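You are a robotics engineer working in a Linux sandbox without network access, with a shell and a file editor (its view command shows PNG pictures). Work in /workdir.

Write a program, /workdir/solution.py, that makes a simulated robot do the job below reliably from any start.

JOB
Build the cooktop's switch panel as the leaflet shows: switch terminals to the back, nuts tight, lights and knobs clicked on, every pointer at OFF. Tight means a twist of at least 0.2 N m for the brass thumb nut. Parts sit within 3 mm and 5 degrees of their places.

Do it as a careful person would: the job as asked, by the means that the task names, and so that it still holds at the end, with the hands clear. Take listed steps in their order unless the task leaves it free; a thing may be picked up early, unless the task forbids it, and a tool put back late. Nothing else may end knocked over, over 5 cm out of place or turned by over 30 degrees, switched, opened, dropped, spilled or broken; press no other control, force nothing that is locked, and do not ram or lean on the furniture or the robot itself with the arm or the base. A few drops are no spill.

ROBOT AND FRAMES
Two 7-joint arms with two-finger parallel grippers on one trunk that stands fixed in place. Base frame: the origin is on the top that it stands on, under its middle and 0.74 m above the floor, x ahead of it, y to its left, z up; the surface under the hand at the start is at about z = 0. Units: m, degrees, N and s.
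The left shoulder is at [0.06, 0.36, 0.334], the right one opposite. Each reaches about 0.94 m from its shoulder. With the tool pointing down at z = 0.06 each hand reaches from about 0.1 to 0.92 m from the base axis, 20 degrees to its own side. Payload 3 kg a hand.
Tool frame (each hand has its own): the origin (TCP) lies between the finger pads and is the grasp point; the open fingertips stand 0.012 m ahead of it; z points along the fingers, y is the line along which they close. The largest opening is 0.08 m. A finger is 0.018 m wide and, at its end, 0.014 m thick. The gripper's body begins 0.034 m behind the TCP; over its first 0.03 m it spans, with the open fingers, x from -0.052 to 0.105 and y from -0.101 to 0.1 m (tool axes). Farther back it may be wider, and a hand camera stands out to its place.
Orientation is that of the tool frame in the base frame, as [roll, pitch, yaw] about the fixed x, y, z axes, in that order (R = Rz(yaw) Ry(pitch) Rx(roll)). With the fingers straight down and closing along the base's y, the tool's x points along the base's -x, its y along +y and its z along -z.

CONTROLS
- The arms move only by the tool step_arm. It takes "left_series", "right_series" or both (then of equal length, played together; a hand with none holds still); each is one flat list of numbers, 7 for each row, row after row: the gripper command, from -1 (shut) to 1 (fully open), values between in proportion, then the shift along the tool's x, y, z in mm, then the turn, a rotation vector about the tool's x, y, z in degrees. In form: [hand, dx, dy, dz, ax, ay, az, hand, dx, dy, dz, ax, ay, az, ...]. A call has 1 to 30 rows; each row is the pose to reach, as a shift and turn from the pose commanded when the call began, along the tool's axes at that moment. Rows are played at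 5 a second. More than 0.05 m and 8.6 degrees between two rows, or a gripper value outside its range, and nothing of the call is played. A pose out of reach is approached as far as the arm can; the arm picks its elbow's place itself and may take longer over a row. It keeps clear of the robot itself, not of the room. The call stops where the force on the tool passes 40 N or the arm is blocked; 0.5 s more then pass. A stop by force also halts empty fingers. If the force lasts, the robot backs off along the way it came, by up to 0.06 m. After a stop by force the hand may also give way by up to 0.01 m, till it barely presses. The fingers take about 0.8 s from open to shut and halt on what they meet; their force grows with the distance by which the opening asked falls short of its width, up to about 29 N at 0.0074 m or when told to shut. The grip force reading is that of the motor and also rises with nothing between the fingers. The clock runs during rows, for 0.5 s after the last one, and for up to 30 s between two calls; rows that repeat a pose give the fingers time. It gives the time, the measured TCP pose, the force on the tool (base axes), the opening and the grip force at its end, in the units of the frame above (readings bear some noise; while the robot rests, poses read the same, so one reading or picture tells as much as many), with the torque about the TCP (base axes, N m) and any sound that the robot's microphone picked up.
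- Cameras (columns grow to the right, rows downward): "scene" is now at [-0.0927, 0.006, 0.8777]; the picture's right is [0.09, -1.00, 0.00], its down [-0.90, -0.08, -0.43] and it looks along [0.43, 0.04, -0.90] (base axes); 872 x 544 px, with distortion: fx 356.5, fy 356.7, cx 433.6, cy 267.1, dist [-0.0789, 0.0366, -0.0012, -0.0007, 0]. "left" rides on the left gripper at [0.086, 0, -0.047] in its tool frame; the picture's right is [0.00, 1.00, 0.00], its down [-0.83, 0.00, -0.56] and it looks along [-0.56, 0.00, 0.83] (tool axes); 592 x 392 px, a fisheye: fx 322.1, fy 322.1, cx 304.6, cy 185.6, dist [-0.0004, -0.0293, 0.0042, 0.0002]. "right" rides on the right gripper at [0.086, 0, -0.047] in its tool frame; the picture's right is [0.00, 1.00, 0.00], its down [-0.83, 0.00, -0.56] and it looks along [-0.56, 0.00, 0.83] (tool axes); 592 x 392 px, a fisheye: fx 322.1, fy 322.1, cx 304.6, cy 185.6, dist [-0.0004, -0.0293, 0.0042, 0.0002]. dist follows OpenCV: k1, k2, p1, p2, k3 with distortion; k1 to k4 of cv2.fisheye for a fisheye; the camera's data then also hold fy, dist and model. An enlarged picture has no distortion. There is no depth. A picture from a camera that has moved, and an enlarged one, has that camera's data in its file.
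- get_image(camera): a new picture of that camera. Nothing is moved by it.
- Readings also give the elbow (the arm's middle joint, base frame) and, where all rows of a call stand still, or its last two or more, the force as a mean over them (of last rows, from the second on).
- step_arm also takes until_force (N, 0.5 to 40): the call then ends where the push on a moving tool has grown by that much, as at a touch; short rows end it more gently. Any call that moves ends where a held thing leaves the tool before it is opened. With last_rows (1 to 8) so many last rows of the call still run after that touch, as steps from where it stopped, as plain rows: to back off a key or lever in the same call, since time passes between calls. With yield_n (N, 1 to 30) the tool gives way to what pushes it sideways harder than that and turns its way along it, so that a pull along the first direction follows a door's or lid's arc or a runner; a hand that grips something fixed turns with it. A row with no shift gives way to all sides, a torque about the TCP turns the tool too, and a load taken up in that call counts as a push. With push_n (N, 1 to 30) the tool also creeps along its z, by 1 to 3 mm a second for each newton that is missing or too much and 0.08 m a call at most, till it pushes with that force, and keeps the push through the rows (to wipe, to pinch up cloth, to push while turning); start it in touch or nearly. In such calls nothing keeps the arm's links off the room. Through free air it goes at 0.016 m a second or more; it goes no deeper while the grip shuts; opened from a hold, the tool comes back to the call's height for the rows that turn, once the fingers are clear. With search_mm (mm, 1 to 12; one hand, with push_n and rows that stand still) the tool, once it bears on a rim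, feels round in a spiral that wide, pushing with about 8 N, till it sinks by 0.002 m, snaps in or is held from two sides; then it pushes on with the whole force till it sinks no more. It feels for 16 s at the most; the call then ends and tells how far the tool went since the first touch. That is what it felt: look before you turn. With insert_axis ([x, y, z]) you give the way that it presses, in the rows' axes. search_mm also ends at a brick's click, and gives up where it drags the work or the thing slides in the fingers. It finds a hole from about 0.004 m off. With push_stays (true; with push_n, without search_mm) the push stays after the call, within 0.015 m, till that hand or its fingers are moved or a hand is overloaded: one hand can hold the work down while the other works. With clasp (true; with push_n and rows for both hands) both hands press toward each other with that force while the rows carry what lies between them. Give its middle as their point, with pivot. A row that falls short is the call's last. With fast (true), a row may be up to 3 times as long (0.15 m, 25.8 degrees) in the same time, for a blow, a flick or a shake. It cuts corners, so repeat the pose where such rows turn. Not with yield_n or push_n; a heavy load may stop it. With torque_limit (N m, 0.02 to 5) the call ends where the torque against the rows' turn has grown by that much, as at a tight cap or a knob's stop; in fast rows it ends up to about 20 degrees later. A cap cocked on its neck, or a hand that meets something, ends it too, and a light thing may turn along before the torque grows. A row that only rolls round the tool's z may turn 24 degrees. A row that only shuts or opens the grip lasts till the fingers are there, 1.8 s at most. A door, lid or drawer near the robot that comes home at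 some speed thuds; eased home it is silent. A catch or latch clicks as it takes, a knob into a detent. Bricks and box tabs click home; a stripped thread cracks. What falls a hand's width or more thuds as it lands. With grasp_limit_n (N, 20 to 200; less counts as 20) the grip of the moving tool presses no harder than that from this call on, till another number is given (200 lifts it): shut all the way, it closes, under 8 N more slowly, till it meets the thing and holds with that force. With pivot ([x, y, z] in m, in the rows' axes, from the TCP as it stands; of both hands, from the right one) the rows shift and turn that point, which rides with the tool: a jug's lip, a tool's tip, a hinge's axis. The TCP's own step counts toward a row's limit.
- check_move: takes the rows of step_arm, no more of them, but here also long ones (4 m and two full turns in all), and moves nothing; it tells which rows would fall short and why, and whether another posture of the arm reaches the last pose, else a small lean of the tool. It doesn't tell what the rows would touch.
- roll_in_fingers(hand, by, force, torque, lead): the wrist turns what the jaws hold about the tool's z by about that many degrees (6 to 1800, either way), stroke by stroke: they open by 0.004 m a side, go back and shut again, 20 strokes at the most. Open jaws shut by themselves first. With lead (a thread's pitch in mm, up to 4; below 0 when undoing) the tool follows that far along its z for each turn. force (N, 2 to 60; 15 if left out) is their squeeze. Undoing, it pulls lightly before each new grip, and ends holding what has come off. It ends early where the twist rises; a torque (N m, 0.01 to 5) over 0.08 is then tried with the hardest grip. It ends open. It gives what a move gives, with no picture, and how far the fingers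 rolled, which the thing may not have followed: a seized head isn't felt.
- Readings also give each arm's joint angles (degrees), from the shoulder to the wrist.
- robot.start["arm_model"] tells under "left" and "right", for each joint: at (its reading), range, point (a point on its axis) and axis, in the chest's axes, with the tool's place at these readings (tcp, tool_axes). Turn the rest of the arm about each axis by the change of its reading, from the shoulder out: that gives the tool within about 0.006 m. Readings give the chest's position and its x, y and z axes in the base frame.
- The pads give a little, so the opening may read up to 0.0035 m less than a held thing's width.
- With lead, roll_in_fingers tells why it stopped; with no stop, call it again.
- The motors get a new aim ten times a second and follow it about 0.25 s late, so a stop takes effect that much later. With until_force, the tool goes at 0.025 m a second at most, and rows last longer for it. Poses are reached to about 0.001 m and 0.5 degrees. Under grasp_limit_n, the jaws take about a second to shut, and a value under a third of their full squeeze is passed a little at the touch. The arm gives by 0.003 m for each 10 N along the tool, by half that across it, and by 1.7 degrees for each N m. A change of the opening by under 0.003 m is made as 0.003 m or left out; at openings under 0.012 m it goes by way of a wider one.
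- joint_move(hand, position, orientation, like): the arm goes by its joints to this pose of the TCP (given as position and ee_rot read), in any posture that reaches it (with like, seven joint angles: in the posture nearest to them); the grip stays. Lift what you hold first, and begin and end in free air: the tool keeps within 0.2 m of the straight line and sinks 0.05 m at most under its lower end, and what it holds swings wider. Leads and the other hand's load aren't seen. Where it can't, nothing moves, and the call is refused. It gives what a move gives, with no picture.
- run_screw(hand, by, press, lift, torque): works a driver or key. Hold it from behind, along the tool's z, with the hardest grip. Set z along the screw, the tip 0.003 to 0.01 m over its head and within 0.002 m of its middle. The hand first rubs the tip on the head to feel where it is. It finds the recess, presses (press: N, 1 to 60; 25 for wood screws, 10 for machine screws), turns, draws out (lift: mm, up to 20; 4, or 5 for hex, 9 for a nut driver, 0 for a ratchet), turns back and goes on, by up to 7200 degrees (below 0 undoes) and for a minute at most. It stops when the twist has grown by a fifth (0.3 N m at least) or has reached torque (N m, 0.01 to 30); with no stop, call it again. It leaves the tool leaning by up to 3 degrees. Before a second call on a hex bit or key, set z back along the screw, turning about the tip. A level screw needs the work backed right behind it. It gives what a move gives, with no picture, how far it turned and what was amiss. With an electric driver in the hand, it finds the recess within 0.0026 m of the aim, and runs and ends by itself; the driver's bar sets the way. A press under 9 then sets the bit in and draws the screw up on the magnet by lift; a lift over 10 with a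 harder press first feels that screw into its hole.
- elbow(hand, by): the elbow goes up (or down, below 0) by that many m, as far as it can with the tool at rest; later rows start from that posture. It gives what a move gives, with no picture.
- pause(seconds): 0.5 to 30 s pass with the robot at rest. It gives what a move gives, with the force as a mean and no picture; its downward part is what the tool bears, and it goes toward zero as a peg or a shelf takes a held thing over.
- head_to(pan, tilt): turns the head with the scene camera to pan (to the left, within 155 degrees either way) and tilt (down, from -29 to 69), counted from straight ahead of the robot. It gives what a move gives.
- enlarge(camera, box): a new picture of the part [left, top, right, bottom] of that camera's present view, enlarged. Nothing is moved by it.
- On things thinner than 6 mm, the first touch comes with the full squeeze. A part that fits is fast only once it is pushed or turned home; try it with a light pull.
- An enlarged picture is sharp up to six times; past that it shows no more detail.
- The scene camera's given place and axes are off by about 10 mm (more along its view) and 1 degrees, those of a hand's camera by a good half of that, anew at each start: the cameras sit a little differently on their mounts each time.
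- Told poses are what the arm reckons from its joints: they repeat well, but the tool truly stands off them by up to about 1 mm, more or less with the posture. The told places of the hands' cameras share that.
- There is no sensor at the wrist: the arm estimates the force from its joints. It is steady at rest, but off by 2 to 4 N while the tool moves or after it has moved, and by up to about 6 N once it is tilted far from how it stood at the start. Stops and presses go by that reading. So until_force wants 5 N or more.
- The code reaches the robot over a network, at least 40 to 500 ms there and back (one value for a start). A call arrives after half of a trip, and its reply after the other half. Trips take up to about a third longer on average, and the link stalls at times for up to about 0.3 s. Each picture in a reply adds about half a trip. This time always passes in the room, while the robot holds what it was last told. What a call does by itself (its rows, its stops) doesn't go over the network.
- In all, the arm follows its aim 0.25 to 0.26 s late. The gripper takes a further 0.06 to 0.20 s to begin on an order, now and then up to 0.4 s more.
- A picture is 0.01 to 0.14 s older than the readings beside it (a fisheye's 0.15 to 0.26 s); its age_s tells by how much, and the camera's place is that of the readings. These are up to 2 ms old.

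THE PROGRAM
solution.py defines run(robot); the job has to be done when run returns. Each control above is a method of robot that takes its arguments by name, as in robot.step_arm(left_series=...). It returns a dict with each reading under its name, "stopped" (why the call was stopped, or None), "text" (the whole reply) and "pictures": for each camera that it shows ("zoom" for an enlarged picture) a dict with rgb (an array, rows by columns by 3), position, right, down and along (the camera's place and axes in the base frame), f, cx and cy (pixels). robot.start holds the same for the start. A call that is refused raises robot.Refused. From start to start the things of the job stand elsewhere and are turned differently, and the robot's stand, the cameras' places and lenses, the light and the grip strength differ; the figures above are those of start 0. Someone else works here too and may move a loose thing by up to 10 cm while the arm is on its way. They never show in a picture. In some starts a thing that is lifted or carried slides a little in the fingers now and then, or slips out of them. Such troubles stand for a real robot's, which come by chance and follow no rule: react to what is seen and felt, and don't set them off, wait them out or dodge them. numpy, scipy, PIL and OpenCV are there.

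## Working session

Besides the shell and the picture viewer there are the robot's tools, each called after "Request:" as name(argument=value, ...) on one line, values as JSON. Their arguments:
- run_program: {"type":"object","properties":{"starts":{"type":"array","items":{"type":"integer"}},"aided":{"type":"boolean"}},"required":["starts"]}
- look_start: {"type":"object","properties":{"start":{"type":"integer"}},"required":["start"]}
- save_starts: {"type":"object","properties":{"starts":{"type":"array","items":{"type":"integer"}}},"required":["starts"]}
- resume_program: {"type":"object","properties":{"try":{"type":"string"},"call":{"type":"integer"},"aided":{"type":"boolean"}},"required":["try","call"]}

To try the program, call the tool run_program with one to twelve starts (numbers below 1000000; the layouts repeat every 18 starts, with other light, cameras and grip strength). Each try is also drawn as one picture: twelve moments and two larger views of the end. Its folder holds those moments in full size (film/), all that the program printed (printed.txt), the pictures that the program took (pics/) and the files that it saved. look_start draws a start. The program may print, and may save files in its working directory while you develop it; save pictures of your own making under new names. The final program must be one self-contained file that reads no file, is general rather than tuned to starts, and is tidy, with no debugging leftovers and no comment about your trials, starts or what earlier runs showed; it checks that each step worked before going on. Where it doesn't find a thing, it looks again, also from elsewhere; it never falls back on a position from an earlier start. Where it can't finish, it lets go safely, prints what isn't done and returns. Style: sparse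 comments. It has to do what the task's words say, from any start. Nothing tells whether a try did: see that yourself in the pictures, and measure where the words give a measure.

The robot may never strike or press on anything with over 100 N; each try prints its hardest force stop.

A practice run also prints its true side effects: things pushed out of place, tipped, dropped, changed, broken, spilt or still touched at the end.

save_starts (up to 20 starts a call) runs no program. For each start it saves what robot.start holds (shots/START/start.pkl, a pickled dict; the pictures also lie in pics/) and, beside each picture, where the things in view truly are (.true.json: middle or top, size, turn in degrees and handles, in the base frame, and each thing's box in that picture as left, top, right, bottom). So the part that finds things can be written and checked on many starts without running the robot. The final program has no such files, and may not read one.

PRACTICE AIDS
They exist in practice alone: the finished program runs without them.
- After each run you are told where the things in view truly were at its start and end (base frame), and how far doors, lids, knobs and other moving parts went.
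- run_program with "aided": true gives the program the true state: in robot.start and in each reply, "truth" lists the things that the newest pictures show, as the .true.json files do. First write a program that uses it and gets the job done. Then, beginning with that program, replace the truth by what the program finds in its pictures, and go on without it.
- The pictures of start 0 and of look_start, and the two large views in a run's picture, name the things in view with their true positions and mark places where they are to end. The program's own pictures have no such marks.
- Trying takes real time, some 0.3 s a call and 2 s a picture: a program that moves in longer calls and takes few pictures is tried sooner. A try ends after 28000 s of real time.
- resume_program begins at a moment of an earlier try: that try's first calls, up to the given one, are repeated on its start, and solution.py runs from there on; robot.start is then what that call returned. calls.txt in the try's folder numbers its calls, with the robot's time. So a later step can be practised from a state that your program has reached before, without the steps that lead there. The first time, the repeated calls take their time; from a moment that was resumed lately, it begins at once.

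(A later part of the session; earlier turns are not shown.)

```bash
cd /workdir; cat dev/parts.py dev/plan.py
```

```text
from core import *


# ------------------------------------------------------------------- parts

class Solid:
    """A convex prism; without height it is a marking."""

    def __init__(self, corners, low, top, pose=np.eye(4)):
        self.corners, self.low, self.top, self.pose = np.array(corners, float), low, top, pose
        self.sides = np.roll(self.corners, -1, 0) - self.corners
        self.normals = self.sides[:, ::-1] * [1, -1] / norm(self.sides, axis=1)[:, None]

    def moved(self, pose):
        return Solid(self.corners, self.low, self.top, pose @ self.pose)

    def rim(self, step, trim=0.0):
        """Points along the outline, and the side that each lies on."""
        lengths = norm(self.sides, axis=1)
        counts = np.clip(np.round(lengths / step), 1, 60).astype(int)
        side = np.repeat(np.arange(len(counts)), counts)
        share = np.concatenate([(np.arange(n) + 0.5) / n for n in counts])
        share = 0.5 + (share - 0.5) * np.maximum(1 - 2 * trim / lengths[side], 0)
        return self.corners[side] + share[:, None] * self.sides[side], side

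    def vertices(self):
        return carry(self.pose, np.vstack([raised(self.corners, z) for z in (self.low, self.top)]))

    def cloud(self):
        rim = self.corners[::2] if len(self.corners) > 4 else np.vstack([self.corners, self.rim(9)[0]])
        middle = rim.mean(0)
        rings = np.linspace(1, 0, int(np.ptp(rim, axis=0).min() / 20) + 1, endpoint=False)
        points = [raised(middle + share * (rim - middle), self.top) for share in rings[1:]]
        points += [raised(rim, z) for z in np.linspace(self.top, self.low, int((self.top - self.low + 6) / 10) + 1)]
        return carry(self.pose, np.vstack(points))

    def edges(self, eye):
        """Points on the edges that face an eye, and their directions."""
        eye = carry(inv(self.pose), eye)
        facing = ((eye[:2] - self.corners) * self.normals).sum(1) > 0
        rim, side = self.rim(2, 1.5)
        ways = raised(self.normals[side, ::-1] * [-1, 1], 0)
        points = [raised(rim, self.top)]
        if self.top - self.low > 2:
            heights = np.arange(self.low + 1.5, self.top - 1, 1.5)
            upright = [np.r_[c, z] for c in self.corners[facing != np.roll(facing, 1)] for z in heights]
            points += [raised(rim, self.low), np.reshape(upright, (-1, 3))]
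            ways = np.vstack([ways, ways, np.tile([0, 0, 1], (len(upright), 1))])
        return carry(self.pose, np.vstack(points)), ways @ self.pose[:3, :3].T

    def hides(self, eye, points, grown=-0.15):
        back = inv(self.pose)
        eye, points = carry(back, eye), carry(back, points)
        normals = np.vstack([raised(self.normals, 0), [[0, 0, 1], [0, 0, -1]]])
        limits = np.r_[(self.normals * self.corners).sum(1), self.top, -self.low] + grown
        rate = (points - eye) @ normals.T + 1e-9
        reach = (limits - normals @ eye) / rate
        enter, leave = np.where(rate < 0, reach, 0).max(1), np.where(rate > 0, reach, 1).min(1)
        return enter < np.minimum(leave, 1)


def raised(points, z):
    return np.c_[points[:, :2], np.full(len(points), z)]


def box(xs, ys, zs):
    return Solid([(xs[0], ys[0]), (xs[1], ys[0]), (xs[1], ys[1]), (xs[0], ys[1])], *zs)


def drum(radius, zs, x=0.0, y=0.0):
    return Solid(circle(radius * 1.005, 0, x, y, 32)[:, :2], *zs)


def discs(radii, z, x=0.0, y=0.0, count=12):
    return np.vstack([circle(radius, z, x, y, count) for radius in radii])


def around(xs, ys, step):
    return raised(box(xs, ys, (0, 0)).rim(step)[0], 0)


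def area(xs, ys, z, step):
    return lattice(xs, ys, (z, z), step)


class Grasp:
    """The pads' lowest bumps at a pinch: a level frame whose y is the line along which the fingers close.

    fits: the part can be mounted from this grasp.
    """

    def __init__(self, pinch, width, fits, lean, offset, room):
        self.pinch, self.width, self.fits, self.opening = pinch, width, fits, width + room
        self.cost = abs(lean) + 3 * abs(offset) + 2 * (16 - room)
        self.pose = pinch @ shift(offset) @ DOWN @ turn("y", lean) @ shift(5.5 * np.sign(lean), 0, -8.4)


def holds(point, width, fits, yaws, leans=(0,), offsets=(0,)):
    return [Grasp(pinch, width, fits, *how) for pinch in (shift(*point) @ turn("z", yaw) for yaw in yaws)
            for how in itertools.product(leans, offsets, (16, 7))]


class Kind:
    """A sort of part as it rests, with its frame under its middle.

    looks: patches of (colour, weight, points) by which it is found; the first is the most striking.
    body: the frame by which it is mounted.
    """

    def __init__(self, name, solids, looks=(), grasps=(), symmetric=False, body=np.eye(4)):
        self.name, self.solids, self.looks, self.symmetric, self.body = name, solids, looks, symmetric, body
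        self.grasps = sorted(grasps, key=lambda grasp: grasp.cost)
        self.cloud = np.vstack([solid.cloud() for solid in solids if solid.top > solid.low])
        low, high = self.cloud.min(0), self.cloud.max(0)
        self.middle, self.half, self.height = (low + high)[:2] / 2, (high - low)[:2] / 2, high[2]
        self.centre = (low + high) / 2

    def unrest(self, pose):
        """How far a pose is tipped from the way that the part rests on the bench."""
        return abs(tilt(pose @ self.body) - 90 * (self.name == "light"))


ANY_YAW = range(0, 360, 30)
BOTH_WAYS, ACROSS = (0, 180), (90, 270)
LEANS = (0, -15, 15, -25, 30, -35, 45)
SEATS, POSTS, LAMPS = (99, 33, -33, -99), (152, -152), {"red": 66, "orange": -66}
TERMINALS = (-13.5, -4.5, 4.5, 13.5)

SWITCH = Kind(
    "switch",
    [box((-22, 22), (-20, 20), (0, 23.6)), box((-19, 19), (-17, 17), (24, 25.6)), drum(4.8, (25.6, 31)),
     drum(3, (32, 51))] + [box((22, 31), (y - 3, y + 3), (16.9, 17.7)) for y in TERMINALS],
    [("grey", 1, np.vstack([around((-16, 16), (-14, 14), 4), around((-11, 11), (-10, 10), 5)]) + [0, 0, 25.6]),
     ("solid", 1, around((-20.5, 20.5), (-18.5, 18.5), 4) + [0, 0, 24]),
     ("bench", 1.5, np.vstack([area((-25, -25), (-20, 20), 0, 5), area((-22, 22), (-23, -23), 0, 5),
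                               area((-22, 22), (23, 23), 0, 5)])),
     ("brass", 0.1, np.array([(x, y, 17.7) for x in (26, 28, 30) for y in TERMINALS]))],
    holds((0, 0, 15), 40, True, BOTH_WAYS, LEANS) + holds((0, 0, 40), 6, False, ANY_YAW, LEANS)
    + holds((0, 0, 6), 44, False, ACROSS))
PLATE = Kind(
    "plate",
    [box((-29, 29), (-170, 170), (0, 3))] + [drum(5.7, (3, 3), 0, y) for y in SEATS]
    + [drum(3.5, (3, 3), 0, y) for y in POSTS] + [drum(r, (3, 3), 17, y) for y in LAMPS.values() for r in (4.2, 9)],
    [("red", 0.3, discs([8], 3, 17, 66)), ("grey", 2, around((-25, 25), (-165, 165), 16) + [0, 0, 3]),
     ("bench", 2, around((-34, 34), (-176, 176), 16))],
    [grasp for z in (-3.5, 1.5, 4.4) for grasp in holds((0, 0, z), 58, True, ACROSS, offsets=(0, -8, 8, -16, 16))])
NUT = Kind(
    "nut", [drum(12.4, (4, 15)), drum(7, (0, 4)), drum(3.3, (15, 15))],
    [("brass", 1, discs([6.5, 10], 15)), ("bench", 1.5, discs([16], 0, count=24))],
    holds((0, 0, 7), 25, True, ANY_YAW) + holds((0, 0, 7), 25, False, ANY_YAW, LEANS[1:], (0, -5, 5)), True)
RING = Kind(
    "ring", [drum(21, (0, 8.3)), drum(5.5, (9, 9))],
    [("black", 1.5, discs([9, 14, 18.5], 9)), ("bench", 1.5, discs([24.5], 0, count=24))],
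    holds((0, 0, 5.6), 42, True, ANY_YAW)
    + holds((0, 0, 6.2), 42, False, range(0, 360, 15), LEANS[1:], (0, -6, 6, -11, 11)), True)
KNOB = Kind(
    "knob", [drum(18.5, (0, 5.5)), box((-17.5, 17.5), (-5, 5), (8, 23.7)), box((4, 16), (-1.5, 1.5), (24, 24))],
    [("grey", 0.7, discs([9, 13, 16.5], 7)), ("bench", 1.5, discs([22], 0, count=24)),
     ("red", 0.4, area((6, 14), (0, 0), 24, 2)), ("grey", 0.3, area((-14, 1), (-2.5, 2.5), 24, 5))],
    holds((0, 0, 15), 10, True, BOTH_WAYS) + holds((0, 0, 16), 10, False, BOTH_WAYS, LEANS[1:], (0, -8, 8))
    + holds((0, 0, 15), 35, False, ACROSS, LEANS) + holds((0, 0, 5), 37, False, ANY_YAW))
LIGHT = Kind(
    "light", [drum(6.5, (0, 10)), drum(4, (-13.5, 0))],
    [("lamp", 1.5, discs([1.5, 4.5], 10.5, count=8)), ("bench", 1.5, discs([10], 0))],
    holds((0, 0, 5.6), 13, True, ANY_YAW), True)
LYING = shift(5.25, 0, 6.5) @ turn("y", -90)
LYING_LIGHT = Kind(
    "light", [solid.moved(LYING) for solid in LIGHT.solids],
    [("lamp", 1, area((-3.5, 3.5), (-4, 4), 8, 3)), ("grey", 0.7, area((8, 17), (-2, 2), 7, 3)),
     ("bench", 1, around((-9, 23), (-10, 10), 4))],
    holds((0, 0, 6.5), 13, True, [180], [46]) + holds((0, 0, 6.3), 13, False, BOTH_WAYS, LEANS)
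    + holds((7, 0, 5.6), 24.5, False, ACROSS), True, LYING)
PANEL = Kind(
    "panel",
    [box((-36, 36), (-175, 175), (13, 14.5))] + [box((-17, 17), (y - 17, y + 17), (15.3, 15.3)) for y in SEATS]
    + [box((-50, 50), (-194.5, 194.5), (10, 11.5))]
    + [solid for y in POSTS for solid in (drum(8.4, (14.5, 41.7), 0, y), drum(3, (41.7, 56.5), 0, y))],
    [("brown", 1, area((-12, 12), (87, 111), 15, 8)), ("brown", 1, area((-12, 12), (-45, -21), 15, 8)),
     ("grey", 2, around((-31, 31), (-170, 170), 16) + [0, 0, 14.5]),
     ("grey", 1, area((-28, 28), (168, 168), 14.5, 7)), ("grey", 1, area((-28, 28), (-168, -168), 14.5, 7)),
     ("wood", 2, around((-43, 43), (-185, 185), 16) + [0, 0, 11.5])])
HOLDER = Kind(
    "holder", [box((-18, 18), (-40, 40), (0, 20))] + [drum(5, (20, 20), 0, y) for y in (-22, 22)],
    [("hole", 1, discs([2.5], 20, 0, 22, 6)), ("hole", 1, discs([2.5], 20, 0, -22, 6)),
     ("wood", 3, around((-14, 14), (-36, 36), 8) + [0, 0, 20])])
REST = Kind("plate rest", [box((-35, 35), (y - 6, y + 6), (0, 16)) for y in (-123, 123)]
            + [box((-8, 8), (-131, 131), (0, 10))])
SHEET = turn("y", 29 - 90)
LEAFLET = Kind(
    "leaflet", [box((0, 303), (-210, 210), (-1, 0)).moved(SHEET)],
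    [("grey", 2, carry(SHEET, area((5, 125), (-204, 204), 0, 30))),
     ("wood", 2, area((-5, -5), (-200, 200), 0, 15)),
     ("wood", 1, np.vstack([carry(SHEET, area((0, 30), (y, y), 0, 10)) for y in (-217, 217)]))])


class Part:
    """fixed: it stays where it is; stray: it lies anyhow, after a fall."""

    def __init__(self, kind, pose, colour="", score=1.0, fixed=False, stray=False):
        self.kind, self.pose, self.colour, self.score, self.fixed, self.stray = kind, pose, colour, score, fixed, stray

    @property
    def spot(self):
        return self.pose[:2, 3]

    @property
    def name(self):
        return f"{self.colour} {self.kind.name}".strip()

    @property
    def solids(self):
        return [solid.moved(self.pose) for solid in self.kind.solids]

    @property
    def cloud(self):
        return carry(self.pose, self.kind.cloud)

    def grasps(self):
        if not self.stray:
            return self.kind.grasps
        grasps = []
        for pinch, width in {g.pinch.tobytes(): (self.pose @ g.pinch, g.width) for g in self.kind.grasps}.values():
            y = pinch[:3, 1]
            if abs(y[2]) < 0.45:
                x = np.cross(y, (0, 0, 1)) / norm(y[:2])
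                for lift, lean, room in itertools.product((0, 3), (0, -15, 15, -25, 30, -35, 45, 55), (16, 8)):
                    level = inv(self.pose) @ pose_of(pinch[:3, 3] + (0, 0, lift), np.c_[x, y, np.cross(x, y)])
                    grasps.append(Grasp(level, width, False, lean, 0, room))
                    grasps[-1].cost += 100 * abs(y[2]) + 5 * lift + 5 * norm((pinch - self.pose)[:2, 3]) / np.sqrt(width)
        return grasps
from parts import *


# ---------------------------------------------------------------- planning

PARKED = np.array([-75.0, -12, 0, 108, 0, 72, 0])
STOWED = np.array([-10.0, -62, 0, 132, 0, 120, 0])

# In the panel's frame: the work area, the wall and the neighbouring work places, the scrap tray.
WORK_X, WORK_Y = (-340, 440), (-600, 480)
ROOM = np.vstack([lattice((495, 495), (-1500, 1500), (0, 900), 30)]
                 + [lattice(xs, ys, zs, 30) for ys in ((680, 1500), (-1500, -680))
                    for xs, zs in (((-300, 230), (40, 40)), ((230, 230), (0, 320)), ((230, 495), (320, 320)))])
TRAY = box((-80, 190), (485, 620), (0, 32))


class Way:
    """How an arm gets down to a pose: the posture to hover in, and the poses from there on."""

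    def __init__(self, arm, cost, joints, poses):
        self.arm, self.cost, self.joints, self.poses = arm, cost, joints, poses


def cheapest(ways):
    return min((way for way in ways if way), key=lambda way: way.cost, default=None)


class Planner(Motion):
    def __init__(self, robot):
        super().__init__(robot)
        self.parts = []
        self.clutter = np.zeros((0, 3))
        self.scenery = []

    def furnish(self, panel, leaflet):
        sheet = leaflet @ SHEET
        self.walls = cKDTree(np.vstack([carry(panel, ROOM), carry(sheet, area((0, 303), (-210, 210), 0, 15))]))
        self.clutter = np.vstack([TRAY.moved(panel).cloud(), carry(sheet, area((-4, 220), (-216, 216), 6, 8))])
        self.scenery = [TRAY.moved(panel), box((-4, 303), (-214, 214), (-1, 3)).moved(sheet), drum(50, (0, 15)),
                        box((-30, 85), (-22, 22), (0, 120))]
        for arm in self.arms:
            self.scenery += [drum(78, (0, 150), *arm.shoulder[:2]), box((-160, 0), (-100, 100), (0, 90)).moved(
                shift(*arm.shoulder[:2]))]

    def cloud(self, without=None):
        return np.vstack([self.clutter] + [part.cloud for part in self.parts if part is not without])

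    def parking(self, arm, spot):
        """A rest posture, with the shoulder's housing turned aside from work nearby."""
        towards = spot[:2] - arm.shoulder[:2]
        if norm(towards) > 260:
            return arm.joints if arm.parked else PARKED
        first = np.clip(-arm.outward * heading(towards), -60, 75)
        if arm.parked and abs(arm.joints[0] - first) < 25:
            return arm.joints
        return np.r_[first, -12, PARKED[0] - first, PARKED[3:]]

    def make_room(self, way):
        other = self.other(way.arm)
        rest = self.parking(other, way.poses[-1][:3, 3])
        if rest is not other.joints:
            if self.slack(other, rest[None])[0] < 0:
                self.travel(way.arm, PARKED)
            self.travel(other, rest)
            other.parked = True

    def enter(self, way):
        """Takes an arm to the start of its way; a way that fails is not offered again."""
        try:
            self.make_room(way)
            self.travel(way.arm, way.joints, way.poses[0])
            if len(way.poses) > 1 and not self.reachable(way.arm, way.poses[1:]):
                raise Refusal(f"the {way.arm.side} arm would fall short")
        except Refusal:
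            self.barred.append(way)
            raise

    def way_along(self, arm, poses, cost=0):
        found = self.postures(arm, poses, self.parking(self.other(arm), poses[-1][:3, 3]))
        return found and Way(arm, found[0] + cost + 20 * arm.parked, found[1], poses)

    @staticmethod
    def hand_clear(poses, opening, cloud):
        low, high, margin = hand_boxes(opening)
        if hand_height(poses[-1], opening) < 0.7:
            return False
        cloud = cloud[norm(cloud[:, :2] - poses[-1][:2, 3], axis=1) < 220]
        for a, b in zip(poses[::-1], poses[-2::-1]):
            for pose in [a] + between(a, b, 4)[:-1]:
                points = carry(inv(pose), cloud)
                points = points[(abs(points - [26, 0, -44]) < [84, 107, 60]).all(1)][:, None]
                if (norm(np.maximum(np.maximum(low - points, points - high), 0), axis=2) < margin).any():
                    return False
        return True

    def way_to(self, arm, tool, opening, cloud, rise=30):
        """From above, or slanting in where the robot's own body is in the way."""
        if norm(tool[:3, 3] - arm.shoulder) > 960:
            return None
        lift = max(TRAVEL_FLOOR + 8 - arm.lowest(tool), rise + 10)
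        outward = min((tool[:2, 3] - c for c in [a.shoulder[:2] for a in self.arms] + [np.zeros(2)]), key=norm)
        options = [(0, rise, 0)]
        if norm(outward) < 260:
            options += [(70, rise, 15)] + ([(90, 12, 30)] if tool[2, 3] < 32 else [])
        for away, near, penalty in options:
            poses = [shift(*(outward / norm(outward) * away), lift) @ tool, shift(z=near) @ tool, tool]
            way = self.hand_clear(poses, opening, cloud) and self.way_along(arm, poses, penalty)
            if way:
                return way
        return None

    def detour(self, arm, start, end, radius):
        """The corners of a line across the bench that keeps off the things on it and within easy reach."""
        things = cKDTree(self.cloud()[:, :2])

        def corners(vias):
            return np.stack(np.broadcast_arrays(start, vias[..., :2], vias[..., 2:], end), -2)

        def score(vias):
            legs = np.diff(corners(vias), axis=1)
            points = corners(vias)[:, :3, None] + np.linspace(0.03, 0.97, 16)[:, None] * legs[:, :, None]
            own, other = (norm(points - a.shoulder[:2], axis=-1) for a in (arm, self.other(arm)))
            awkward = ramp(abs(own - 540), 220, 270) + ramp(np.minimum(other - 50, norm(points, axis=-1)), 210, 150)
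            risk = ramp(things.query(points)[0], radius + 30, radius - 10) + 2 * awkward
            return -(norm(legs, axis=2) * (1 + 6 * risk.mean(2))).sum(1)

        return corners(best_of(score, np.r_[2 * start + end, start + 2 * end] / 3, 220, 400)[0])

    def skim(self, arm, corners, end, yaw):
        """Poses along a line, with the tool turning to its end pose, just clear of what stands below."""
        lengths = np.r_[0, np.cumsum(norm(np.diff(corners, axis=0), axis=1) + 1e-6)]
        lean = untwist(inv(arm.aim) @ turn("z", -yaw) @ end) * [0, 0, 0, 1, 1, 1]
        shares = np.linspace(0, 1, int(max(lengths[-1] / 16, np.hypot(yaw, norm(lean)) / 6)) + 2)
        spots = np.stack([np.interp(shares * lengths[-1], lengths, c) for c in corners.T], 1)
        poses = [pose_of((*spot, 0), spin("z", share * yaw) @ (arm.aim @ twist(share * lean))[:3, :3])
                 for spot, share in zip(spots, shares)]
        hand, cloud = arm.body[arm.body[:, 0] == 7], self.cloud()
        floor = max([part.cloud[:, 2].max() for part in self.parts if not part.fixed] + [20])
        cloud, heights = cloud[cloud[:, 2] > floor], []
        for pose in poses:
            at = carry(pose, hand[:, 1:4])
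            below = norm(at[:, None, :2] - cloud[:, :2], axis=2) < hand[:, 4:5] + 10
            heights.append((np.where(below, cloud[:, 2], floor).max(1) + hand[:, 4] + 8 - at[:, 2]).max())
        heights[0], heights[-1] = max(heights[0], arm.aim[2, 3]), max(heights[-1], end[2, 3])
        heights = (heights - lengths[-1] * abs(shares[:, None] - shares)).max(1)
        return [shift(z=height) @ pose for height, pose in zip(heights, poses)]

    def low_line(self, way, radius):
        """Poses that take a load low and level to the lower part of its way; None if the arm cannot follow any."""
        arm, end = way.arm, way.poses[1]
        yaw = (heading(end[:3, 1]) - heading(arm.aim[:3, 1]) + 180) % 360 - 180
        ends = np.array([arm.aim[:2, 3], end[:2, 3]])
        for corners, yaw in itertools.product((self.detour(arm, *ends, radius), ends), (yaw, yaw - 360 * np.sign(yaw))):
            line = self.skim(arm, corners, end, yaw)
            probes = line[:-1:len(line) // 22 + 1] + line[-1:]
            if (max(pose[2, 3] for pose in line) < max(arm.aim[2, 3], way.poses[0][2, 3]) + 30
                    and self.hand_clear([line[-1], end], arm.gap, self.cloud())
                    and self.reachable(arm, probes + way.poses[1:] + way.poses[1::-1])):
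                return line
        return None
```

```bash
cd /workdir; cat dev/view.py dev/sight.py
```

```text
from plan import *


# ---------------------------------------------------------------- pictures

class View:
    """A picture and the camera that took it; screens are solids in the way."""

    def __init__(self, picture, screens=()):
        self.rgb, self.screens = picture["rgb"], list(screens)
        self.size = np.array(self.rgb.shape[1::-1])
        self.focus = np.array([picture["f"], picture.get("fy", picture["f"])])
        self.centre = np.array([picture["cx"], picture["cy"]])
        self.model, self.dist = picture.get("model"), picture.get("dist")
        axes = Rotation.from_matrix(np.stack([picture[k] for k in ("right", "down", "along")], 1)).as_matrix()
        self.told = self.pose = pose_of(np.array(picture["position"]) * 1000, axes)
        self.smooth = cv2.GaussianBlur(self.rgb.astype(np.float32), (0, 0), 0.9)

    def project(self, points, pose=None):
        p = carry(inv(self.pose if pose is None else pose), points)
        x = p[..., :2] / np.maximum(p[..., 2:], 1)
        if self.model == "fisheye":
            r = norm(x, axis=-1, keepdims=True) + 1e-9
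            t = np.arctan(r)
            x = x / r * t * np.polyval([*self.dist[::-1], 1], t * t)
        elif self.model == "radial":
            x = x * np.polyval([self.dist[1], self.dist[0], 1], (x * x).sum(-1, keepdims=True))
        return x * self.focus + self.centre

    def shows(self, pixels, margin=2):
        return ((pixels > margin) & (pixels < self.size - 1 - margin)).all(-1)

    def hidden(self, points):
        return np.any([np.zeros(len(points))] + [s.hides(self.pose[:3, 3], points, 1) for s in self.screens], 0)

    def sample(self, image, points):
        """An image's values at a table of points; NaN outside it."""
        pixels = self.project(points).astype(np.float32)
        return cv2.remap(image, pixels, None, cv2.INTER_LINEAR, borderValue=np.nan)

    def silhouette(self, solids):
        mask = np.zeros(self.size[::-1], np.uint8)
        for points in (solid.vertices() for solid in solids):
            if (carry(inv(self.pose), points)[:, 2] > 10).all():
                cv2.fillConvexPoly(mask, cv2.convexHull(self.project(points).astype(np.int32)), 1)
        return cv2.dilate(mask, np.ones((9, 9))) > 0

    def colours(self):
        """How much each pixel is of each colour, judged against the bench's wood."""
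        red, green, blue = np.log(self.smooth + 6).transpose(2, 0, 1)
        a, b = red - green, green - blue
        woody = (a > 0.12) & (a < 0.45) & (b > 0.3) & (b < 0.85)
        a0, b0 = (float(np.median(np.r_[c[woody], [usual] * 3000])) for c, usual in ((a, 0.27), (b, 0.55)))
        a, b = a - a0, b - b0
        wood = ramp(np.hypot((a - 0.3 * b) / 0.12, b / 0.33), 1.3, 0.7)
        small = cv2.resize(np.dstack([wood * green, wood + 1e-4]), None, fx=0.1, fy=0.1, interpolation=cv2.INTER_AREA)
        small = cv2.GaussianBlur(small, (0, 0), 5)
        light = green - cv2.resize(small[..., 0] / small[..., 1], tuple(self.size))
        red = ramp(a - 0.45 * b, 0.15, 0.4)
        grey = ramp(b, -0.15, -0.35) * (1 - red)
        brass = ramp(b, 0.15, 0.42)
        dark = ramp(light, -0.35, -0.75)
        lamp = np.maximum(ramp(a - 0.45 * b, 0.4, 0.7), brass * ramp(a, 0.15, 0.3))
        return {"wood": wood, "solid": 1 - wood, "grey": grey * ramp(light, -1.1, -0.7), "red": red, "lamp": lamp,
                "brass": brass * ramp(a, 0.35, 0.2), "brown": ramp(a - 0.45 * b, 0.1, 0.22),
                "black": (0.5 + 0.5 * dark) * ramp(b, -0.1, -0.3) * (1 - red), "hole": np.maximum(dark, lamp)}

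    def share(self, colour, points):
        return np.nan_to_num(self.sample(self.colours[colour], points[None])).mean()

    def tint(self, points):
        """The typical colour at points, as logarithms."""
        pixels = np.clip(self.project(points), 0, self.size - 1).astype(int)
        return np.log(np.median(self.smooth[pixels[:, 1], pixels[:, 0]], 0) + 6)

    def likeness(self, kind, places, z):
        """How well places (x, y, yaw) of a kind of part match the picture."""
        axes, origins = spin("z", places[:, 2]).transpose(0, 2, 1), raised(places, z)[:, None]
        score = 1
        for colour, weight, points in kind.looks:
            points = points @ axes + origins
            if colour == "bench":
                top = points + [0, 0, min(kind.height, 24)]
                values = np.fmax(self.sample(self.colours["wood"], points), self.sample(self.colours["wood"], top))
            else:
                values = self.sample(self.colours[colour], points)
            seen = np.maximum(np.isfinite(values).sum(1), 0.6 * values.shape[1])
            score = score * (0.02 + 0.98 * np.nansum(values, 1) / seen) ** weight
        return score

    def find(self, kind, xs, ys, z=0.0):
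        """The likely poses of a kind of part within a part of the bench, with their scores."""
        colour, _, key = kind.looks[0]
        middle = key.mean(0)
        radius = norm(key - middle, axis=1).max() + 2
        grid = np.stack(np.meshgrid(np.arange(*xs, 2.0), np.arange(*ys, 2.0), [z + middle[2]]), -1)[:, :, 0]
        plan = np.nan_to_num(self.sample(self.colours[colour], grid))
        blobs = cv2.GaussianBlur(plan, (0, 0), radius / 3.2) - cv2.GaussianBlur(plan, (0, 0), radius)
        peaks = (blobs > 0.05) & (blobs == cv2.dilate(blobs, np.ones((7, 7))))
        found = []
        for peak in grid[peaks][np.argsort(-blobs[peaks])[:25]]:
            def places(trials):
                return np.c_[trials[:, :2] - (spin("z", trials[:, 2]) @ middle)[:, :2], trials[:, 2]]

            best, score = best_of(lambda trials: self.likeness(kind, places(trials), z), raised(peak[None], 0)[0],
                                  (radius / 3 + 1, radius / 3 + 1, 180), enough=0.08)
            x, y, yaw = places(best[None])[0]
            if not self.hidden(peak[None])[0]:
                found.append((score, shift(x, y, z) @ turn("z", yaw)))
        return sorted(found, key=lambda hit: -hit[0])

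    def outline(self, kind, pose):
        """The visible edges of a part: points in its frame, their pixels, normals and pixels per mm."""
        eye = carry(inv(pose), self.pose[:3, 3])
        points, ways = (np.vstack(e) for e in zip(*(solid.edges(eye) for solid in kind.solids)))
        world = carry(pose, points)
        pixels = self.project(world)
        along = self.project(carry(pose, points + 0.1 * ways)) - pixels
        seen = self.shows(pixels, 6) & ~self.hidden(world)
        for solid in kind.solids:
            seen &= ~solid.hides(eye, points)
        normals = along[:, ::-1] * [1, -1] / (norm(along, axis=1)[:, None] + 1e-9)
        scale = self.focus[0] / carry(inv(self.pose), world)[:, 2]
        return points[seen], pixels[seen], normals[seen], scale[seen]

    def contrast(self, pixels, normals, steps, count):
        """The strength of an edge at so many steps to each side of each pixel."""
        across = np.arange(-count - 2, count + 3)[:, None] * (normals * steps[:, None])[:, None]
        values = cv2.remap(self.smooth, (pixels[:, None] + across).astype(np.float32), None, cv2.INTER_LINEAR,
                           borderMode=cv2.BORDER_REPLICATE)
        change = values[:, 4:] - values[:, :-4]
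        return norm(change - 0.6 * change.mean(2, keepdims=True), axis=2)

    def trace(self, kind, pose, reach=0.6):
        """The picture's edges next to a part's: its points, the pixels found, normals, weights and share found."""
        points, pixels, normals, scale = self.outline(kind, pose)
        if len(points) < 12:
            return points, pixels, normals, 0 * scale, 0.0
        steps = np.maximum(scale * reach / 6, 0.4)
        strength = self.contrast(pixels, normals, steps, 6)
        peak, top = strength.argmax(1), strength.max(1)
        mass = np.maximum(strength - 0.6 * top[:, None], 0) * (abs(np.arange(13) - peak[:, None]) < 4) + 1e-9
        offsets = mass @ np.arange(-6, 7) / mass.sum(1)
        good = (abs(peak - 6) < 6) & (top > 4)
        found = pixels + (offsets * steps)[:, None] * normals
        return points, found, normals, good / (steps * 6), np.mean(good & (abs(offsets) < 3.5))

    def misfit(self, traced, pose, camera=None):
        points, found, normals, weights, _ = traced
        return ((self.project(carry(pose, points), camera) - found) * normals).sum(1) * weights

    def profiles(self, kind, pose, nudged, spread):
        """A function that tells how much edge the outline meets after small moves; nudged: the poses after 0.01."""
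        points, pixels, normals, scale = self.outline(kind, pose)
        if len(points) < 12:
            return lambda trials: np.zeros((len(trials), 1))
        rates = np.array([((self.project(carry(p, points)) - pixels) * normals).sum(1) * 100 for p in nudged])
        steps = np.maximum(scale * 0.12, 0.5)
        count = int(min(np.max(abs(rates).sum(0) * spread / steps), 150)) + 8
        strength = self.contrast(pixels, normals, steps, count)
        strength = cv2.GaussianBlur(strength / (strength + 12), (0, 1), 1 + count / 20)
        return lambda trials: strength[np.arange(len(points)),
                                       np.clip(np.round(trials @ rates / steps).astype(int) + count, 0, 2 * count)]


def fit(views, kind, pose, freedom, frame=None):
    """Moves a pose, within a twist about frame, till the part's edges match; gives the share that do."""
    freedom = np.array(freedom, float)
    frame = pose if frame is None else frame

    def moved(v):
        return frame @ twist(v * freedom) @ inv(frame) @ pose

    def misfit(v):
        return np.concatenate([0.3 * v] + [view.misfit(traced, moved(v)) for view, traced in zip(views, traces)])

    v = np.zeros(6)
    for spread in (1, 0.3):
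        profiles = [view.profiles(kind, moved(v), [moved(v + 0.01 * e) for e in np.eye(6)], spread) for view in views]
        v = v + best_of(lambda trials: sum(profile(trials).mean(1) for profile in profiles), np.zeros(6),
                        spread * (freedom > 0), 2500)[0]
    for _ in range(2):
        traces = [view.trace(kind, moved(v)) for view in views]
        v = least_squares(misfit, v, loss="cauchy", f_scale=0.3).x
    return moved(v), np.mean([view.trace(kind, moved(v))[4] for view in views])
from view import *


# ----------------------------------------------------------------- looking

NEEDED = {"brown switch": 2, "white switch": 2, "plate": 1, "nut": 2, "red light": 1, "orange light": 1,
          "ring": 4, "knob": 4}
LOOSE = [(SWITCH, 0), (PLATE, 16), (NUT, 0), (RING, 0), (KNOB, 0), (LYING_LIGHT, 0), (HOLDER, 0)]
HOLES = [shift(0, y, 20) for y in (-22, 22)]
KINDS = {name: kind for name in NEEDED for kind in (SWITCH, PLATE, NUT, LIGHT, RING, KNOB) if kind.name in name}
TELLTALES = {NUT: "brass", RING: "black", LIGHT: "lamp"}


def leeway(kind, length, angle):
    """A twist within the plane that a part rests on."""
    round_ = kind.symmetric and kind is not LYING_LIGHT
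    return length, length, 0, 0, 0, 0 if round_ else min(angle, 100 * length / np.ptp(kind.cloud[:, 1]))


def overlap(a, b):
    return any((abs(carry(inv(p.pose), q.pose[:3, 3])[:2] - p.kind.middle) < p.kind.half + 5).all()
               for p, q in ((a, b), (b, a))) and {a.kind, b.kind} not in ({HOLDER, LIGHT}, {PLATE, REST})


def recognise(view, kind, pose):
    """The part that a likely pose shows, fitted to its edges."""
    pose, support = fit([view], kind, pose, leeway(kind, 3, 10))
    place = np.array([[*pose[:2, 3], heading(pose[:3, 0]) + yaw] for yaw in (0, 90, 180, 270)])
    scores = view.likeness(kind, place, pose[2, 3])
    if kind is SWITCH:
        fits = [fit([view], kind, pose @ turn("z", yaw), leeway(kind, 1.5, 3)) for yaw in (0, 90, 180, 270)]
        best = np.argmax(scores * [share for _, share in fits])
        (pose, support), scores = fits[best], scores[best:]
    if not leeway(kind, 1, 1)[5]:
        pose = shift(*pose[:3, 3])
    part = Part(kind, pose, score=np.sqrt(scores[0]) * support)
    if kind is SWITCH:
        housing = np.vstack([kind.looks[1][2]] + [around((-22, 22), (-20, 20), 4) + [0, 0, z] for z in (8, 14, 20)])
        housing = housing[~np.any([s.hides(carry(inv(pose), view.pose[:3, 3]), housing) for s in kind.solids], 0)]
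        tint = view.tint(carry(pose, housing)) - view.tint(carry(pose, around((-40, 40), (-40, 40), 4)))
        part.colour = "white" if tint @ (-2, 2, 1) > 0.1 else "brown"
    elif kind in (LIGHT, LYING_LIGHT):
        part.colour = "red" if view.share("red", carry(pose, kind.looks[0][2])) > 0.5 else "orange"
    return part


class Sight(Planner):
    """Keeps track of where the parts are."""

    def __init__(self, robot):
        super().__init__(robot)
        self.lenses, self.mounts, self.panels = {}, {}, {}
        self.errors = {camera: np.zeros(6) for camera in ("scene", "left", "right")}
        self.panel = self.leaflet = None
        self.examined = []

    def picture(self, camera):
        self.lenses[camera] = view = View(self.call("get_image", camera=camera)["pictures"][camera])
        view.pose = view.told @ twist(self.errors[camera])
        return view

    def look(self, arm, point, radii, screens=()):
        """An enlarged picture of a box around a point, from an arm's camera or else the head's."""
        camera = arm.side if arm else "scene"
        lens = self.lenses.get(camera) or self.picture(camera)
        if arm:
            lens.told = arm.pose @ self.mounts.setdefault(camera, inv(arm.pose) @ lens.told)
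            screens = [*screens] + [box(*zip(low, high)).moved(arm.pose)
                                    for low, high, _ in zip(*hand_boxes(arm.gap))][:6]
        corners = point + np.multiply(radii, list(itertools.product((-1, 0, 1), repeat=3)))
        pixels = np.clip(lens.project(corners, lens.told @ twist(self.errors[camera])), 0, lens.size)
        if np.ptp(pixels, axis=0).min() < 20:
            raise Trouble("what is to be looked at is out of view")
        frame = np.r_[pixels.min(0), pixels.max(0)].astype(int).tolist()
        view = View(self.call("enlarge", camera=camera, box=frame)["pictures"]["zoom"], screens)
        view.pose = view.told @ twist(self.errors[camera])
        return view

    def blocked(self, eye, points, postures):
        """Which points the robot's own body hides from an eye."""
        balls = np.vstack([POLE[:8, 1:]] + [np.c_[arm.balls(joints), arm.body[:, 4]][arm.body[:, 0] < 7]
                                           for arm, joints in zip(self.arms, postures)])
        ways, to_balls = points - eye, balls[:, :3] - eye
        along = np.clip(ways @ to_balls.T / (ways ** 2).sum(1)[:, None], 0, 1)
        return (norm(along[..., None] * ways[:, None] - to_balls, axis=2) < balls[:, 3] + 8).any(1)

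    def vantage(self, arms, point, distance, yaws, best_lean=10):
        """The easiest way to point a hand at a point from a distance."""
        for leans in ((best_lean,), (-best_lean, 30), (45,)):
< truncated lines 276-296 >
...rs[camera], 0, 0, 0]).x
        self.errors[camera] = v[:6]
        return pose @ shift(*v[6:8]) @ turn("z", v[8])

    def calibrate(self, arm, part):
        """Finds how the hand's camera sits by looking at a part from several sides; gives the part's pose."""
        pose, sightings = part.pose, []
        radii = np.r_[part.kind.half + 25, 20]
        for yaw in sorted(range(0, 360, 45), key=lambda yaw: (yaw + 45) % 360):
            count = len(sightings)
            aside = (0, 1, -1)[count % 3] * 0.3 * part.kind.half[1]
            way = self.vantage([arm], carry(pose, (0, aside, 15)), (110, 190)[count % 2] if count else 270, [yaw])
            try:
                if not way:
                    continue
                self.enter(way)
                view = self.look(arm, pose[:3, 3], np.minimum(radii, 110) if count else radii + 45)
            except Trouble:
                continue
            seen = pose
            if not count:
                hits = view.find(part.kind, *((c - 210, c + 210) for c in pose[:2, 3]), pose[2, 3])
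                seen = next((hit for score, hit in hits if score > 0.1 and apart(hit, pose)[0] < 90), pose)
            seen, _ = fit([view], part.kind, seen, np.add(leeway(part.kind, 9, 6), (0, 0, 9, 0, 0, 0)))
            seen, support = fit([view], part.kind, seen, (1.5, 1.5, 1.5, 1, 1, 1))
            if support > 0.45:
                sightings.append((view, view.trace(part.kind, seen)))
                if not count:
                    pose = shift(*seen[:2, 3], pose[2, 3]) @ turn("z", heading(seen[:3, 0]))
                pose = self.correct(arm.side, sightings, pose, [6, 6, 6, 0.6, 0.6, 0.6, 99, 99, 99])
        return pose if len(sightings) > 2 else None

    def prepare(self, arm, part=None):
        """Calibrates an arm's camera before its first use: on the panel if it gets there, else on a part."""
        if arm.side in self.panels:
            return
        seen = self.calibrate(arm, self.panel)
        if seen is None and (part is None or self.calibrate(arm, part) is None):
            raise Trouble(f"the {arm.side} camera could not be calibrated")
        self.panels[arm.side] = self.panel.pose if seen is None else seen

    def stow(self):
        for arm in sorted(self.arms, key=lambda arm: arm.parked):
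            self.travel(arm, STOWED)

    def find_panel(self):
        self.stow()
        for pan, tilt in ((-10, 62), (-35, 60), (20, 64), (-10, 50)):
            self.call("head_to", pan=pan, tilt=tilt)
            hits = self.picture("scene").find(PANEL, (0, 700), (-1000, 1000))
            if hits and hits[0][0] > 0.06:
                view = self.look(None, hits[0][1][:3, 3], (130, 230, 20))
                pose, support = fit([view], PANEL, hits[0][1], leeway(PANEL, 5, 2))
                if support > 0.4:
                    self.panel = Part(PANEL, pose, fixed=True)
                    self.parts.append(self.panel)
                    return view.trace(PANEL, pose), view
        raise Trouble("the panel was not found")

    def find_leaflet(self, view):
        view.pose = view.told @ twist(self.errors["scene"])
        guess = np.r_[carry(self.panel.pose, (260, 0, 0))[:2], heading(self.panel.pose[:3, 0])]
        (x, y, yaw), _ = best_of(lambda places: view.likeness(LEAFLET, places, 0), guess, (130, 190, 20), 6000, 5)
        self.leaflet = fit([view], LEAFLET, shift(x, y) @ turn("z", yaw), leeway(LEAFLET, 8, 2))[0]
        self.furnish(self.panel.pose, self.leaflet)

    def orient(self):
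        """Finds the panel, and by it how the head's camera sits."""
        traced, view = self.find_panel()
        self.find_leaflet(self.lenses["scene"])
        tiles = self.tiles()
        arms = sorted(self.arms, key=lambda arm: abs(norm(self.panel.spot - arm.shoulder[:2]) - 480))
        self.prepare(arms[0])
        self.panel.pose = self.panels[arms[0].side]
        if norm(self.panel.spot - arms[1].shoulder[:2]) < 780:
            with contextlib.suppress(Trouble):
                self.prepare(arms[1])
        self.correct("scene", [(view, traced)], self.panel.pose, [10, 10, 12, 1, 1, 0.6, 0.2, 0.2, 0.05])
        self.find_leaflet(self.lenses["scene"])
        return self.survey(tiles)

    def tiles(self):
        centres = carry(self.panel.pose, [(x, y, 0) for y in (0, 330, -400) for x in (190, -130)])
        return [(self.look(None, centre, (225, 230, 10)), centre) for centre in centres]

    def survey(self, tiles):
        """Notes what the head's pictures show; gives the spots of the bench that they leave unseen."""
        for view, centre in tiles:
            view.pose = view.told @ twist(self.errors["scene"])
            self.note(view, centre, 260)
        spots = self.spots()
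        hidden = [self.blocked(view.pose[:3, 3], spots + step, [STOWED] * 2) for step in circle(25, 0, count=4)]
        return spots[np.any(hidden, 0)]

    def spots(self):
        spots = carry(self.panel.pose, area(WORK_X, WORK_Y, 0, 30))
        return spots[np.min([norm(spots[:, :2] - arm.shoulder[:2], axis=1) for arm in self.arms], 0) > 105]

    def on_bench(self, point):
        x, y, _ = carry(inv(self.panel.pose), point)
        depth, side, _ = carry(inv(self.leaflet), point)
        return (WORK_X[0] - 60 < x < WORK_X[1] + 50 and WORK_Y[0] < y < WORK_Y[1] + 80
                and (depth < 0 or abs(side) > 210))

    def note(self, view, centre, radius):
        """Updates the list of parts from a picture; gives those that it shows."""
        xs, ys = ((c - radius, c + radius) for c in centre[:2])
        hits = [(kind, Part(kind, pose)) for kind, z in LOOSE + [(PLATE, 0)] * bool(view.screens)
                for score, pose in view.find(kind, xs, ys, z) if score > 0.2]
        seen = [recognise(view, kind, hit.pose) for kind, hit in hits
                if self.on_bench(hit.pose[:3, 3])
                and not any((p.fixed or p.stray) and overlap(p, hit) for p in self.parts)]
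        for holder in [p for p in seen + self.parts if p.kind is HOLDER and p.score > 0.35]:
            for hole in (holder.pose @ hole for hole in HOLES):
                if view.share("lamp", carry(hole, LIGHT.looks[0][2])) > 0.4:
                    seen.append(recognise(view, LIGHT, hole))
        shown = []
        for part in sorted(seen, key=lambda part: -part.score):
            if part.score < 0.35 or any(overlap(part, other) for other in shown):
                continue
            rivals = [other for other in self.parts if overlap(part, other)]
            same = next((other for other in rivals if other.kind is part.kind), None)
            if same and (view.screens or part.score > same.score):
                same.pose, same.colour, same.score = part.pose, part.colour, part.score
            elif not same and all(part.score > other.score for other in rivals):
                self.parts = [other for other in self.parts if other not in rivals] + [part]
                same = part
            shown += [same] if same else []
        self.parts = [part for part in self.parts if part.fixed or part in shown or not self.gone(view, part)]
        return shown

    def gone(self, view, part):
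        """Whether a hand's picture shows bare bench in place of a part."""
        points = carry(part.pose, part.kind.looks[0][2])
        return (view.screens and part.kind is not HOLDER and not part.stray and view.shows(view.project(points), 20).all()
                and not view.hidden(points).any() and view.share("wood", points) > 0.7)

    def missing(self, *names):
        return any(sum(part.name == name for part in self.parts) < NEEDED[name] for name in names)

    def evidence(self, view, name):
        """For each pixel: up to 1 where something unknown shows, -1 on bare bench, 0 where that cannot be told."""
        kind = KINDS[name]
        known = view.silhouette(self.scenery + [solid for part in self.parts for solid in part.solids])
        alike = view.silhouette(view.screens + [s for part in self.parts if part.kind is kind for s in part.solids])
        telltale = ramp(view.colours[TELLTALES[kind]], 0.5, 1) if kind in TELLTALES else 0
        return np.where(alike, 0, np.where(known, telltale, 2 * view.colours["solid"] - 1)).astype(np.float32)

    def suspects(self, views, name, centre, radius, heights):
        """Points where pictures show something unknown of a part's size, the likeliest first."""
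        ticks = [np.arange(c - radius, c + radius, 2.0) for c in centre[:2]]
        grid = np.stack(np.meshgrid(*ticks, heights), -1).transpose(2, 0, 1, 3)
        maps, size = [self.evidence(view, name) for view in views], min(norm(KINDS[name].half), 26)
        blobs = []
        for level in grid:
            plan = np.mean([np.nan_to_num(view.sample(m, level)) for view, m in zip(views, maps)], 0).clip(0)
            blobs.append(cv2.GaussianBlur(plan, (0, 0), size / 4) - cv2.GaussianBlur(plan, (0, 0), size * 0.7))
        level, blobs = np.argmax(blobs, 0), np.max(blobs, 0)
        rows, columns = np.nonzero((blobs > 0.1) & (blobs == cv2.dilate(blobs, np.ones((15, 15)))))
        points = grid[level[rows, columns], rows, columns][np.argsort(-blobs[rows, columns])]
        hidden = self.blocked(views[0].pose[:3, 3], points, [arm.joints for arm in self.arms])
        return [point for point in points[~hidden] if self.on_bench(point)]

    def locate(self, views, name, point, guess):
        """The best pose for a part that lies anyhow near a point, and how well it matches."""
        kind = KINDS[name]
        maps = [self.evidence(view, name) for view in views]
        cloud = (kind.cloud - kind.centre)[::len(kind.cloud) // 120 + 1]

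        def inside(trials):
            points = cloud @ Rotation.from_rotvec(-trials[:, 3:], degrees=True).as_matrix() + trials[:, None, :3]
            seen = np.mean([np.nan_to_num(view.sample(m, points)).mean(1) for view, m in zip(views, maps)], 0)
            return seen + 0.05 * np.minimum(points[..., 2].min(1), 0)

        seeds = [] if guess is None else [untwist(guess @ shift(*kind.centre))]
        turns = Rotation.random(24, 0).as_rotvec(degrees=True)
        for suspect in self.suspects(views, name, point, 75, np.arange(5, 76, 6.0))[:2]:
            seeds += [np.r_[suspect, v] for v in turns]
        starts = sorted((best_of(inside, seed, (9, 9, 9, 50, 50, 50), 300) for seed in seeds), key=lambda s: -s[1])
        for view in views:
            view.screens += [solid for part in self.parts for solid in part.solids if solid.top > solid.low
                             and norm(solid.vertices() - point, axis=1).min() < 70 + 130 * (part.kind is PLATE)]
        best = (None, 0)
        for start, _ in starts[:16]:
            pose, _ = fit(views, kind, twist(start) @ shift(*-kind.centre), (4, 4, 4, 16, 16, 16), twist(start))
            pose, support = fit(views, kind, pose, (1.5, 1.5, 1.5, 6, 6, 6), pose @ shift(*kind.centre))
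            score = support + 0.3 * inside(untwist(pose @ shift(*kind.centre))[None])[0]
            best = max(best, (pose, score), key=lambda hit: hit[1])
        return best

    def examine(self, name, point, guess=None):
        """Looks at a point from three sides, and gives the part of that name if it lies there."""
        kind, views = KINDS[name], []
        radius = 190 if kind is PLATE else 70
        for yaw in (0, 120, 240):
            way = self.vantage(self.arms, point, 75 + radius, yaw + np.array([-30, 0, 30]), -12)
            with contextlib.suppress(Trouble):
                if way:
                    self.enter(way)
                    self.grip(way.arm, 80)
                    views.append(self.look(way.arm, point, (radius, radius, 30)))
        pose, score = self.locate(views, name, point, guess) if len(views) > 1 else (None, 0)
        if score < 0.55:
            return None
        if kind.unrest(pose) < 12 and carry(pose, kind.cloud)[:, 2].min() < (21 if kind is PLATE else 3):
            for view in views:
                for part in self.note(view, pose[:2, 3], 100 if kind is PLATE else 40):
                    if part.kind.name == kind.name and norm(part.spot - pose[:2, 3]) < 12:
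                        part.colour = name.removesuffix(kind.name).strip()
                        return part
        if kind.symmetric:
            pose = pose @ turn("z", heading(pose[2]))
        self.parts.append(Part(kind, pose, name.removesuffix(kind.name).strip(), stray=True))
        return self.parts[-1]

    def follow(self, view, name, centre, radius):
        """Examines what is unknown in a picture, as long as a part is missing."""
        for point in self.suspects([view], name, centre, radius, [10.0])[:3]:
            if self.missing(name) and all(norm(point - other) > 30 for other in self.examined):
                self.examined.append(point)
                self.examine(name, point)

    def sweep(self, spots, names, views, lost=False):
        """Looks at spots of the bench with the hands' cameras till no part of these names is missing."""
        for _ in range(views):
            if not self.missing(*names) or not len(spots):
                break
            near = norm(spots[:, None] - spots, axis=2) < 130
            point = spots[near.sum(1).argmax()]
            done = norm(spots - point, axis=1) < 45
            way = self.vantage(self.arms, point, 240, self.random.uniform(0, 45) + np.arange(0, 360, 45))
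            try:
                if way:
                    self.enter(way)
                    self.grip(way.arm, 80)
                    view = self.look(way.arm, point, (150, 150, 10))
                    around_ = [spots + step for step in circle(25, 10, count=4)]
                    done |= (norm(spots - point, axis=1) < 190) & np.all(
                        [view.shows(view.project(s)) & ~view.hidden(s)
                         & ~self.blocked(view.pose[:3, 3], s, [arm.joints for arm in self.arms]) for s in around_], 0)
                    if lost:
                        self.follow(view, names[0], point, 220)
                    if self.missing(*names):
                        self.note(view, point, 220)
            except Trouble as trouble:
                print(f"A look failed: {trouble}.")
            spots = spots[~done]

    def search(self, name, last_seen):
        """Looks for a missing part: around its last pose, then from the head, then all over from the hands."""
        self.examined, spots = [], self.spots()
        if last_seen is not None:
            point = carry(last_seen, KINDS[name].centre) * [1, 1, 0.4]
            self.examine(name, point, last_seen)
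            self.sweep(spots[norm(spots - point, axis=1) < 160], [name], 3, True)
        if self.missing(name):
            self.stow()
            tiles = self.tiles()
            for view, centre in tiles:
                self.follow(view, name, centre, 240)
            self.sweep(self.survey(tiles), [name], 8, True)
            self.sweep(spots, [name], 25, True)
```

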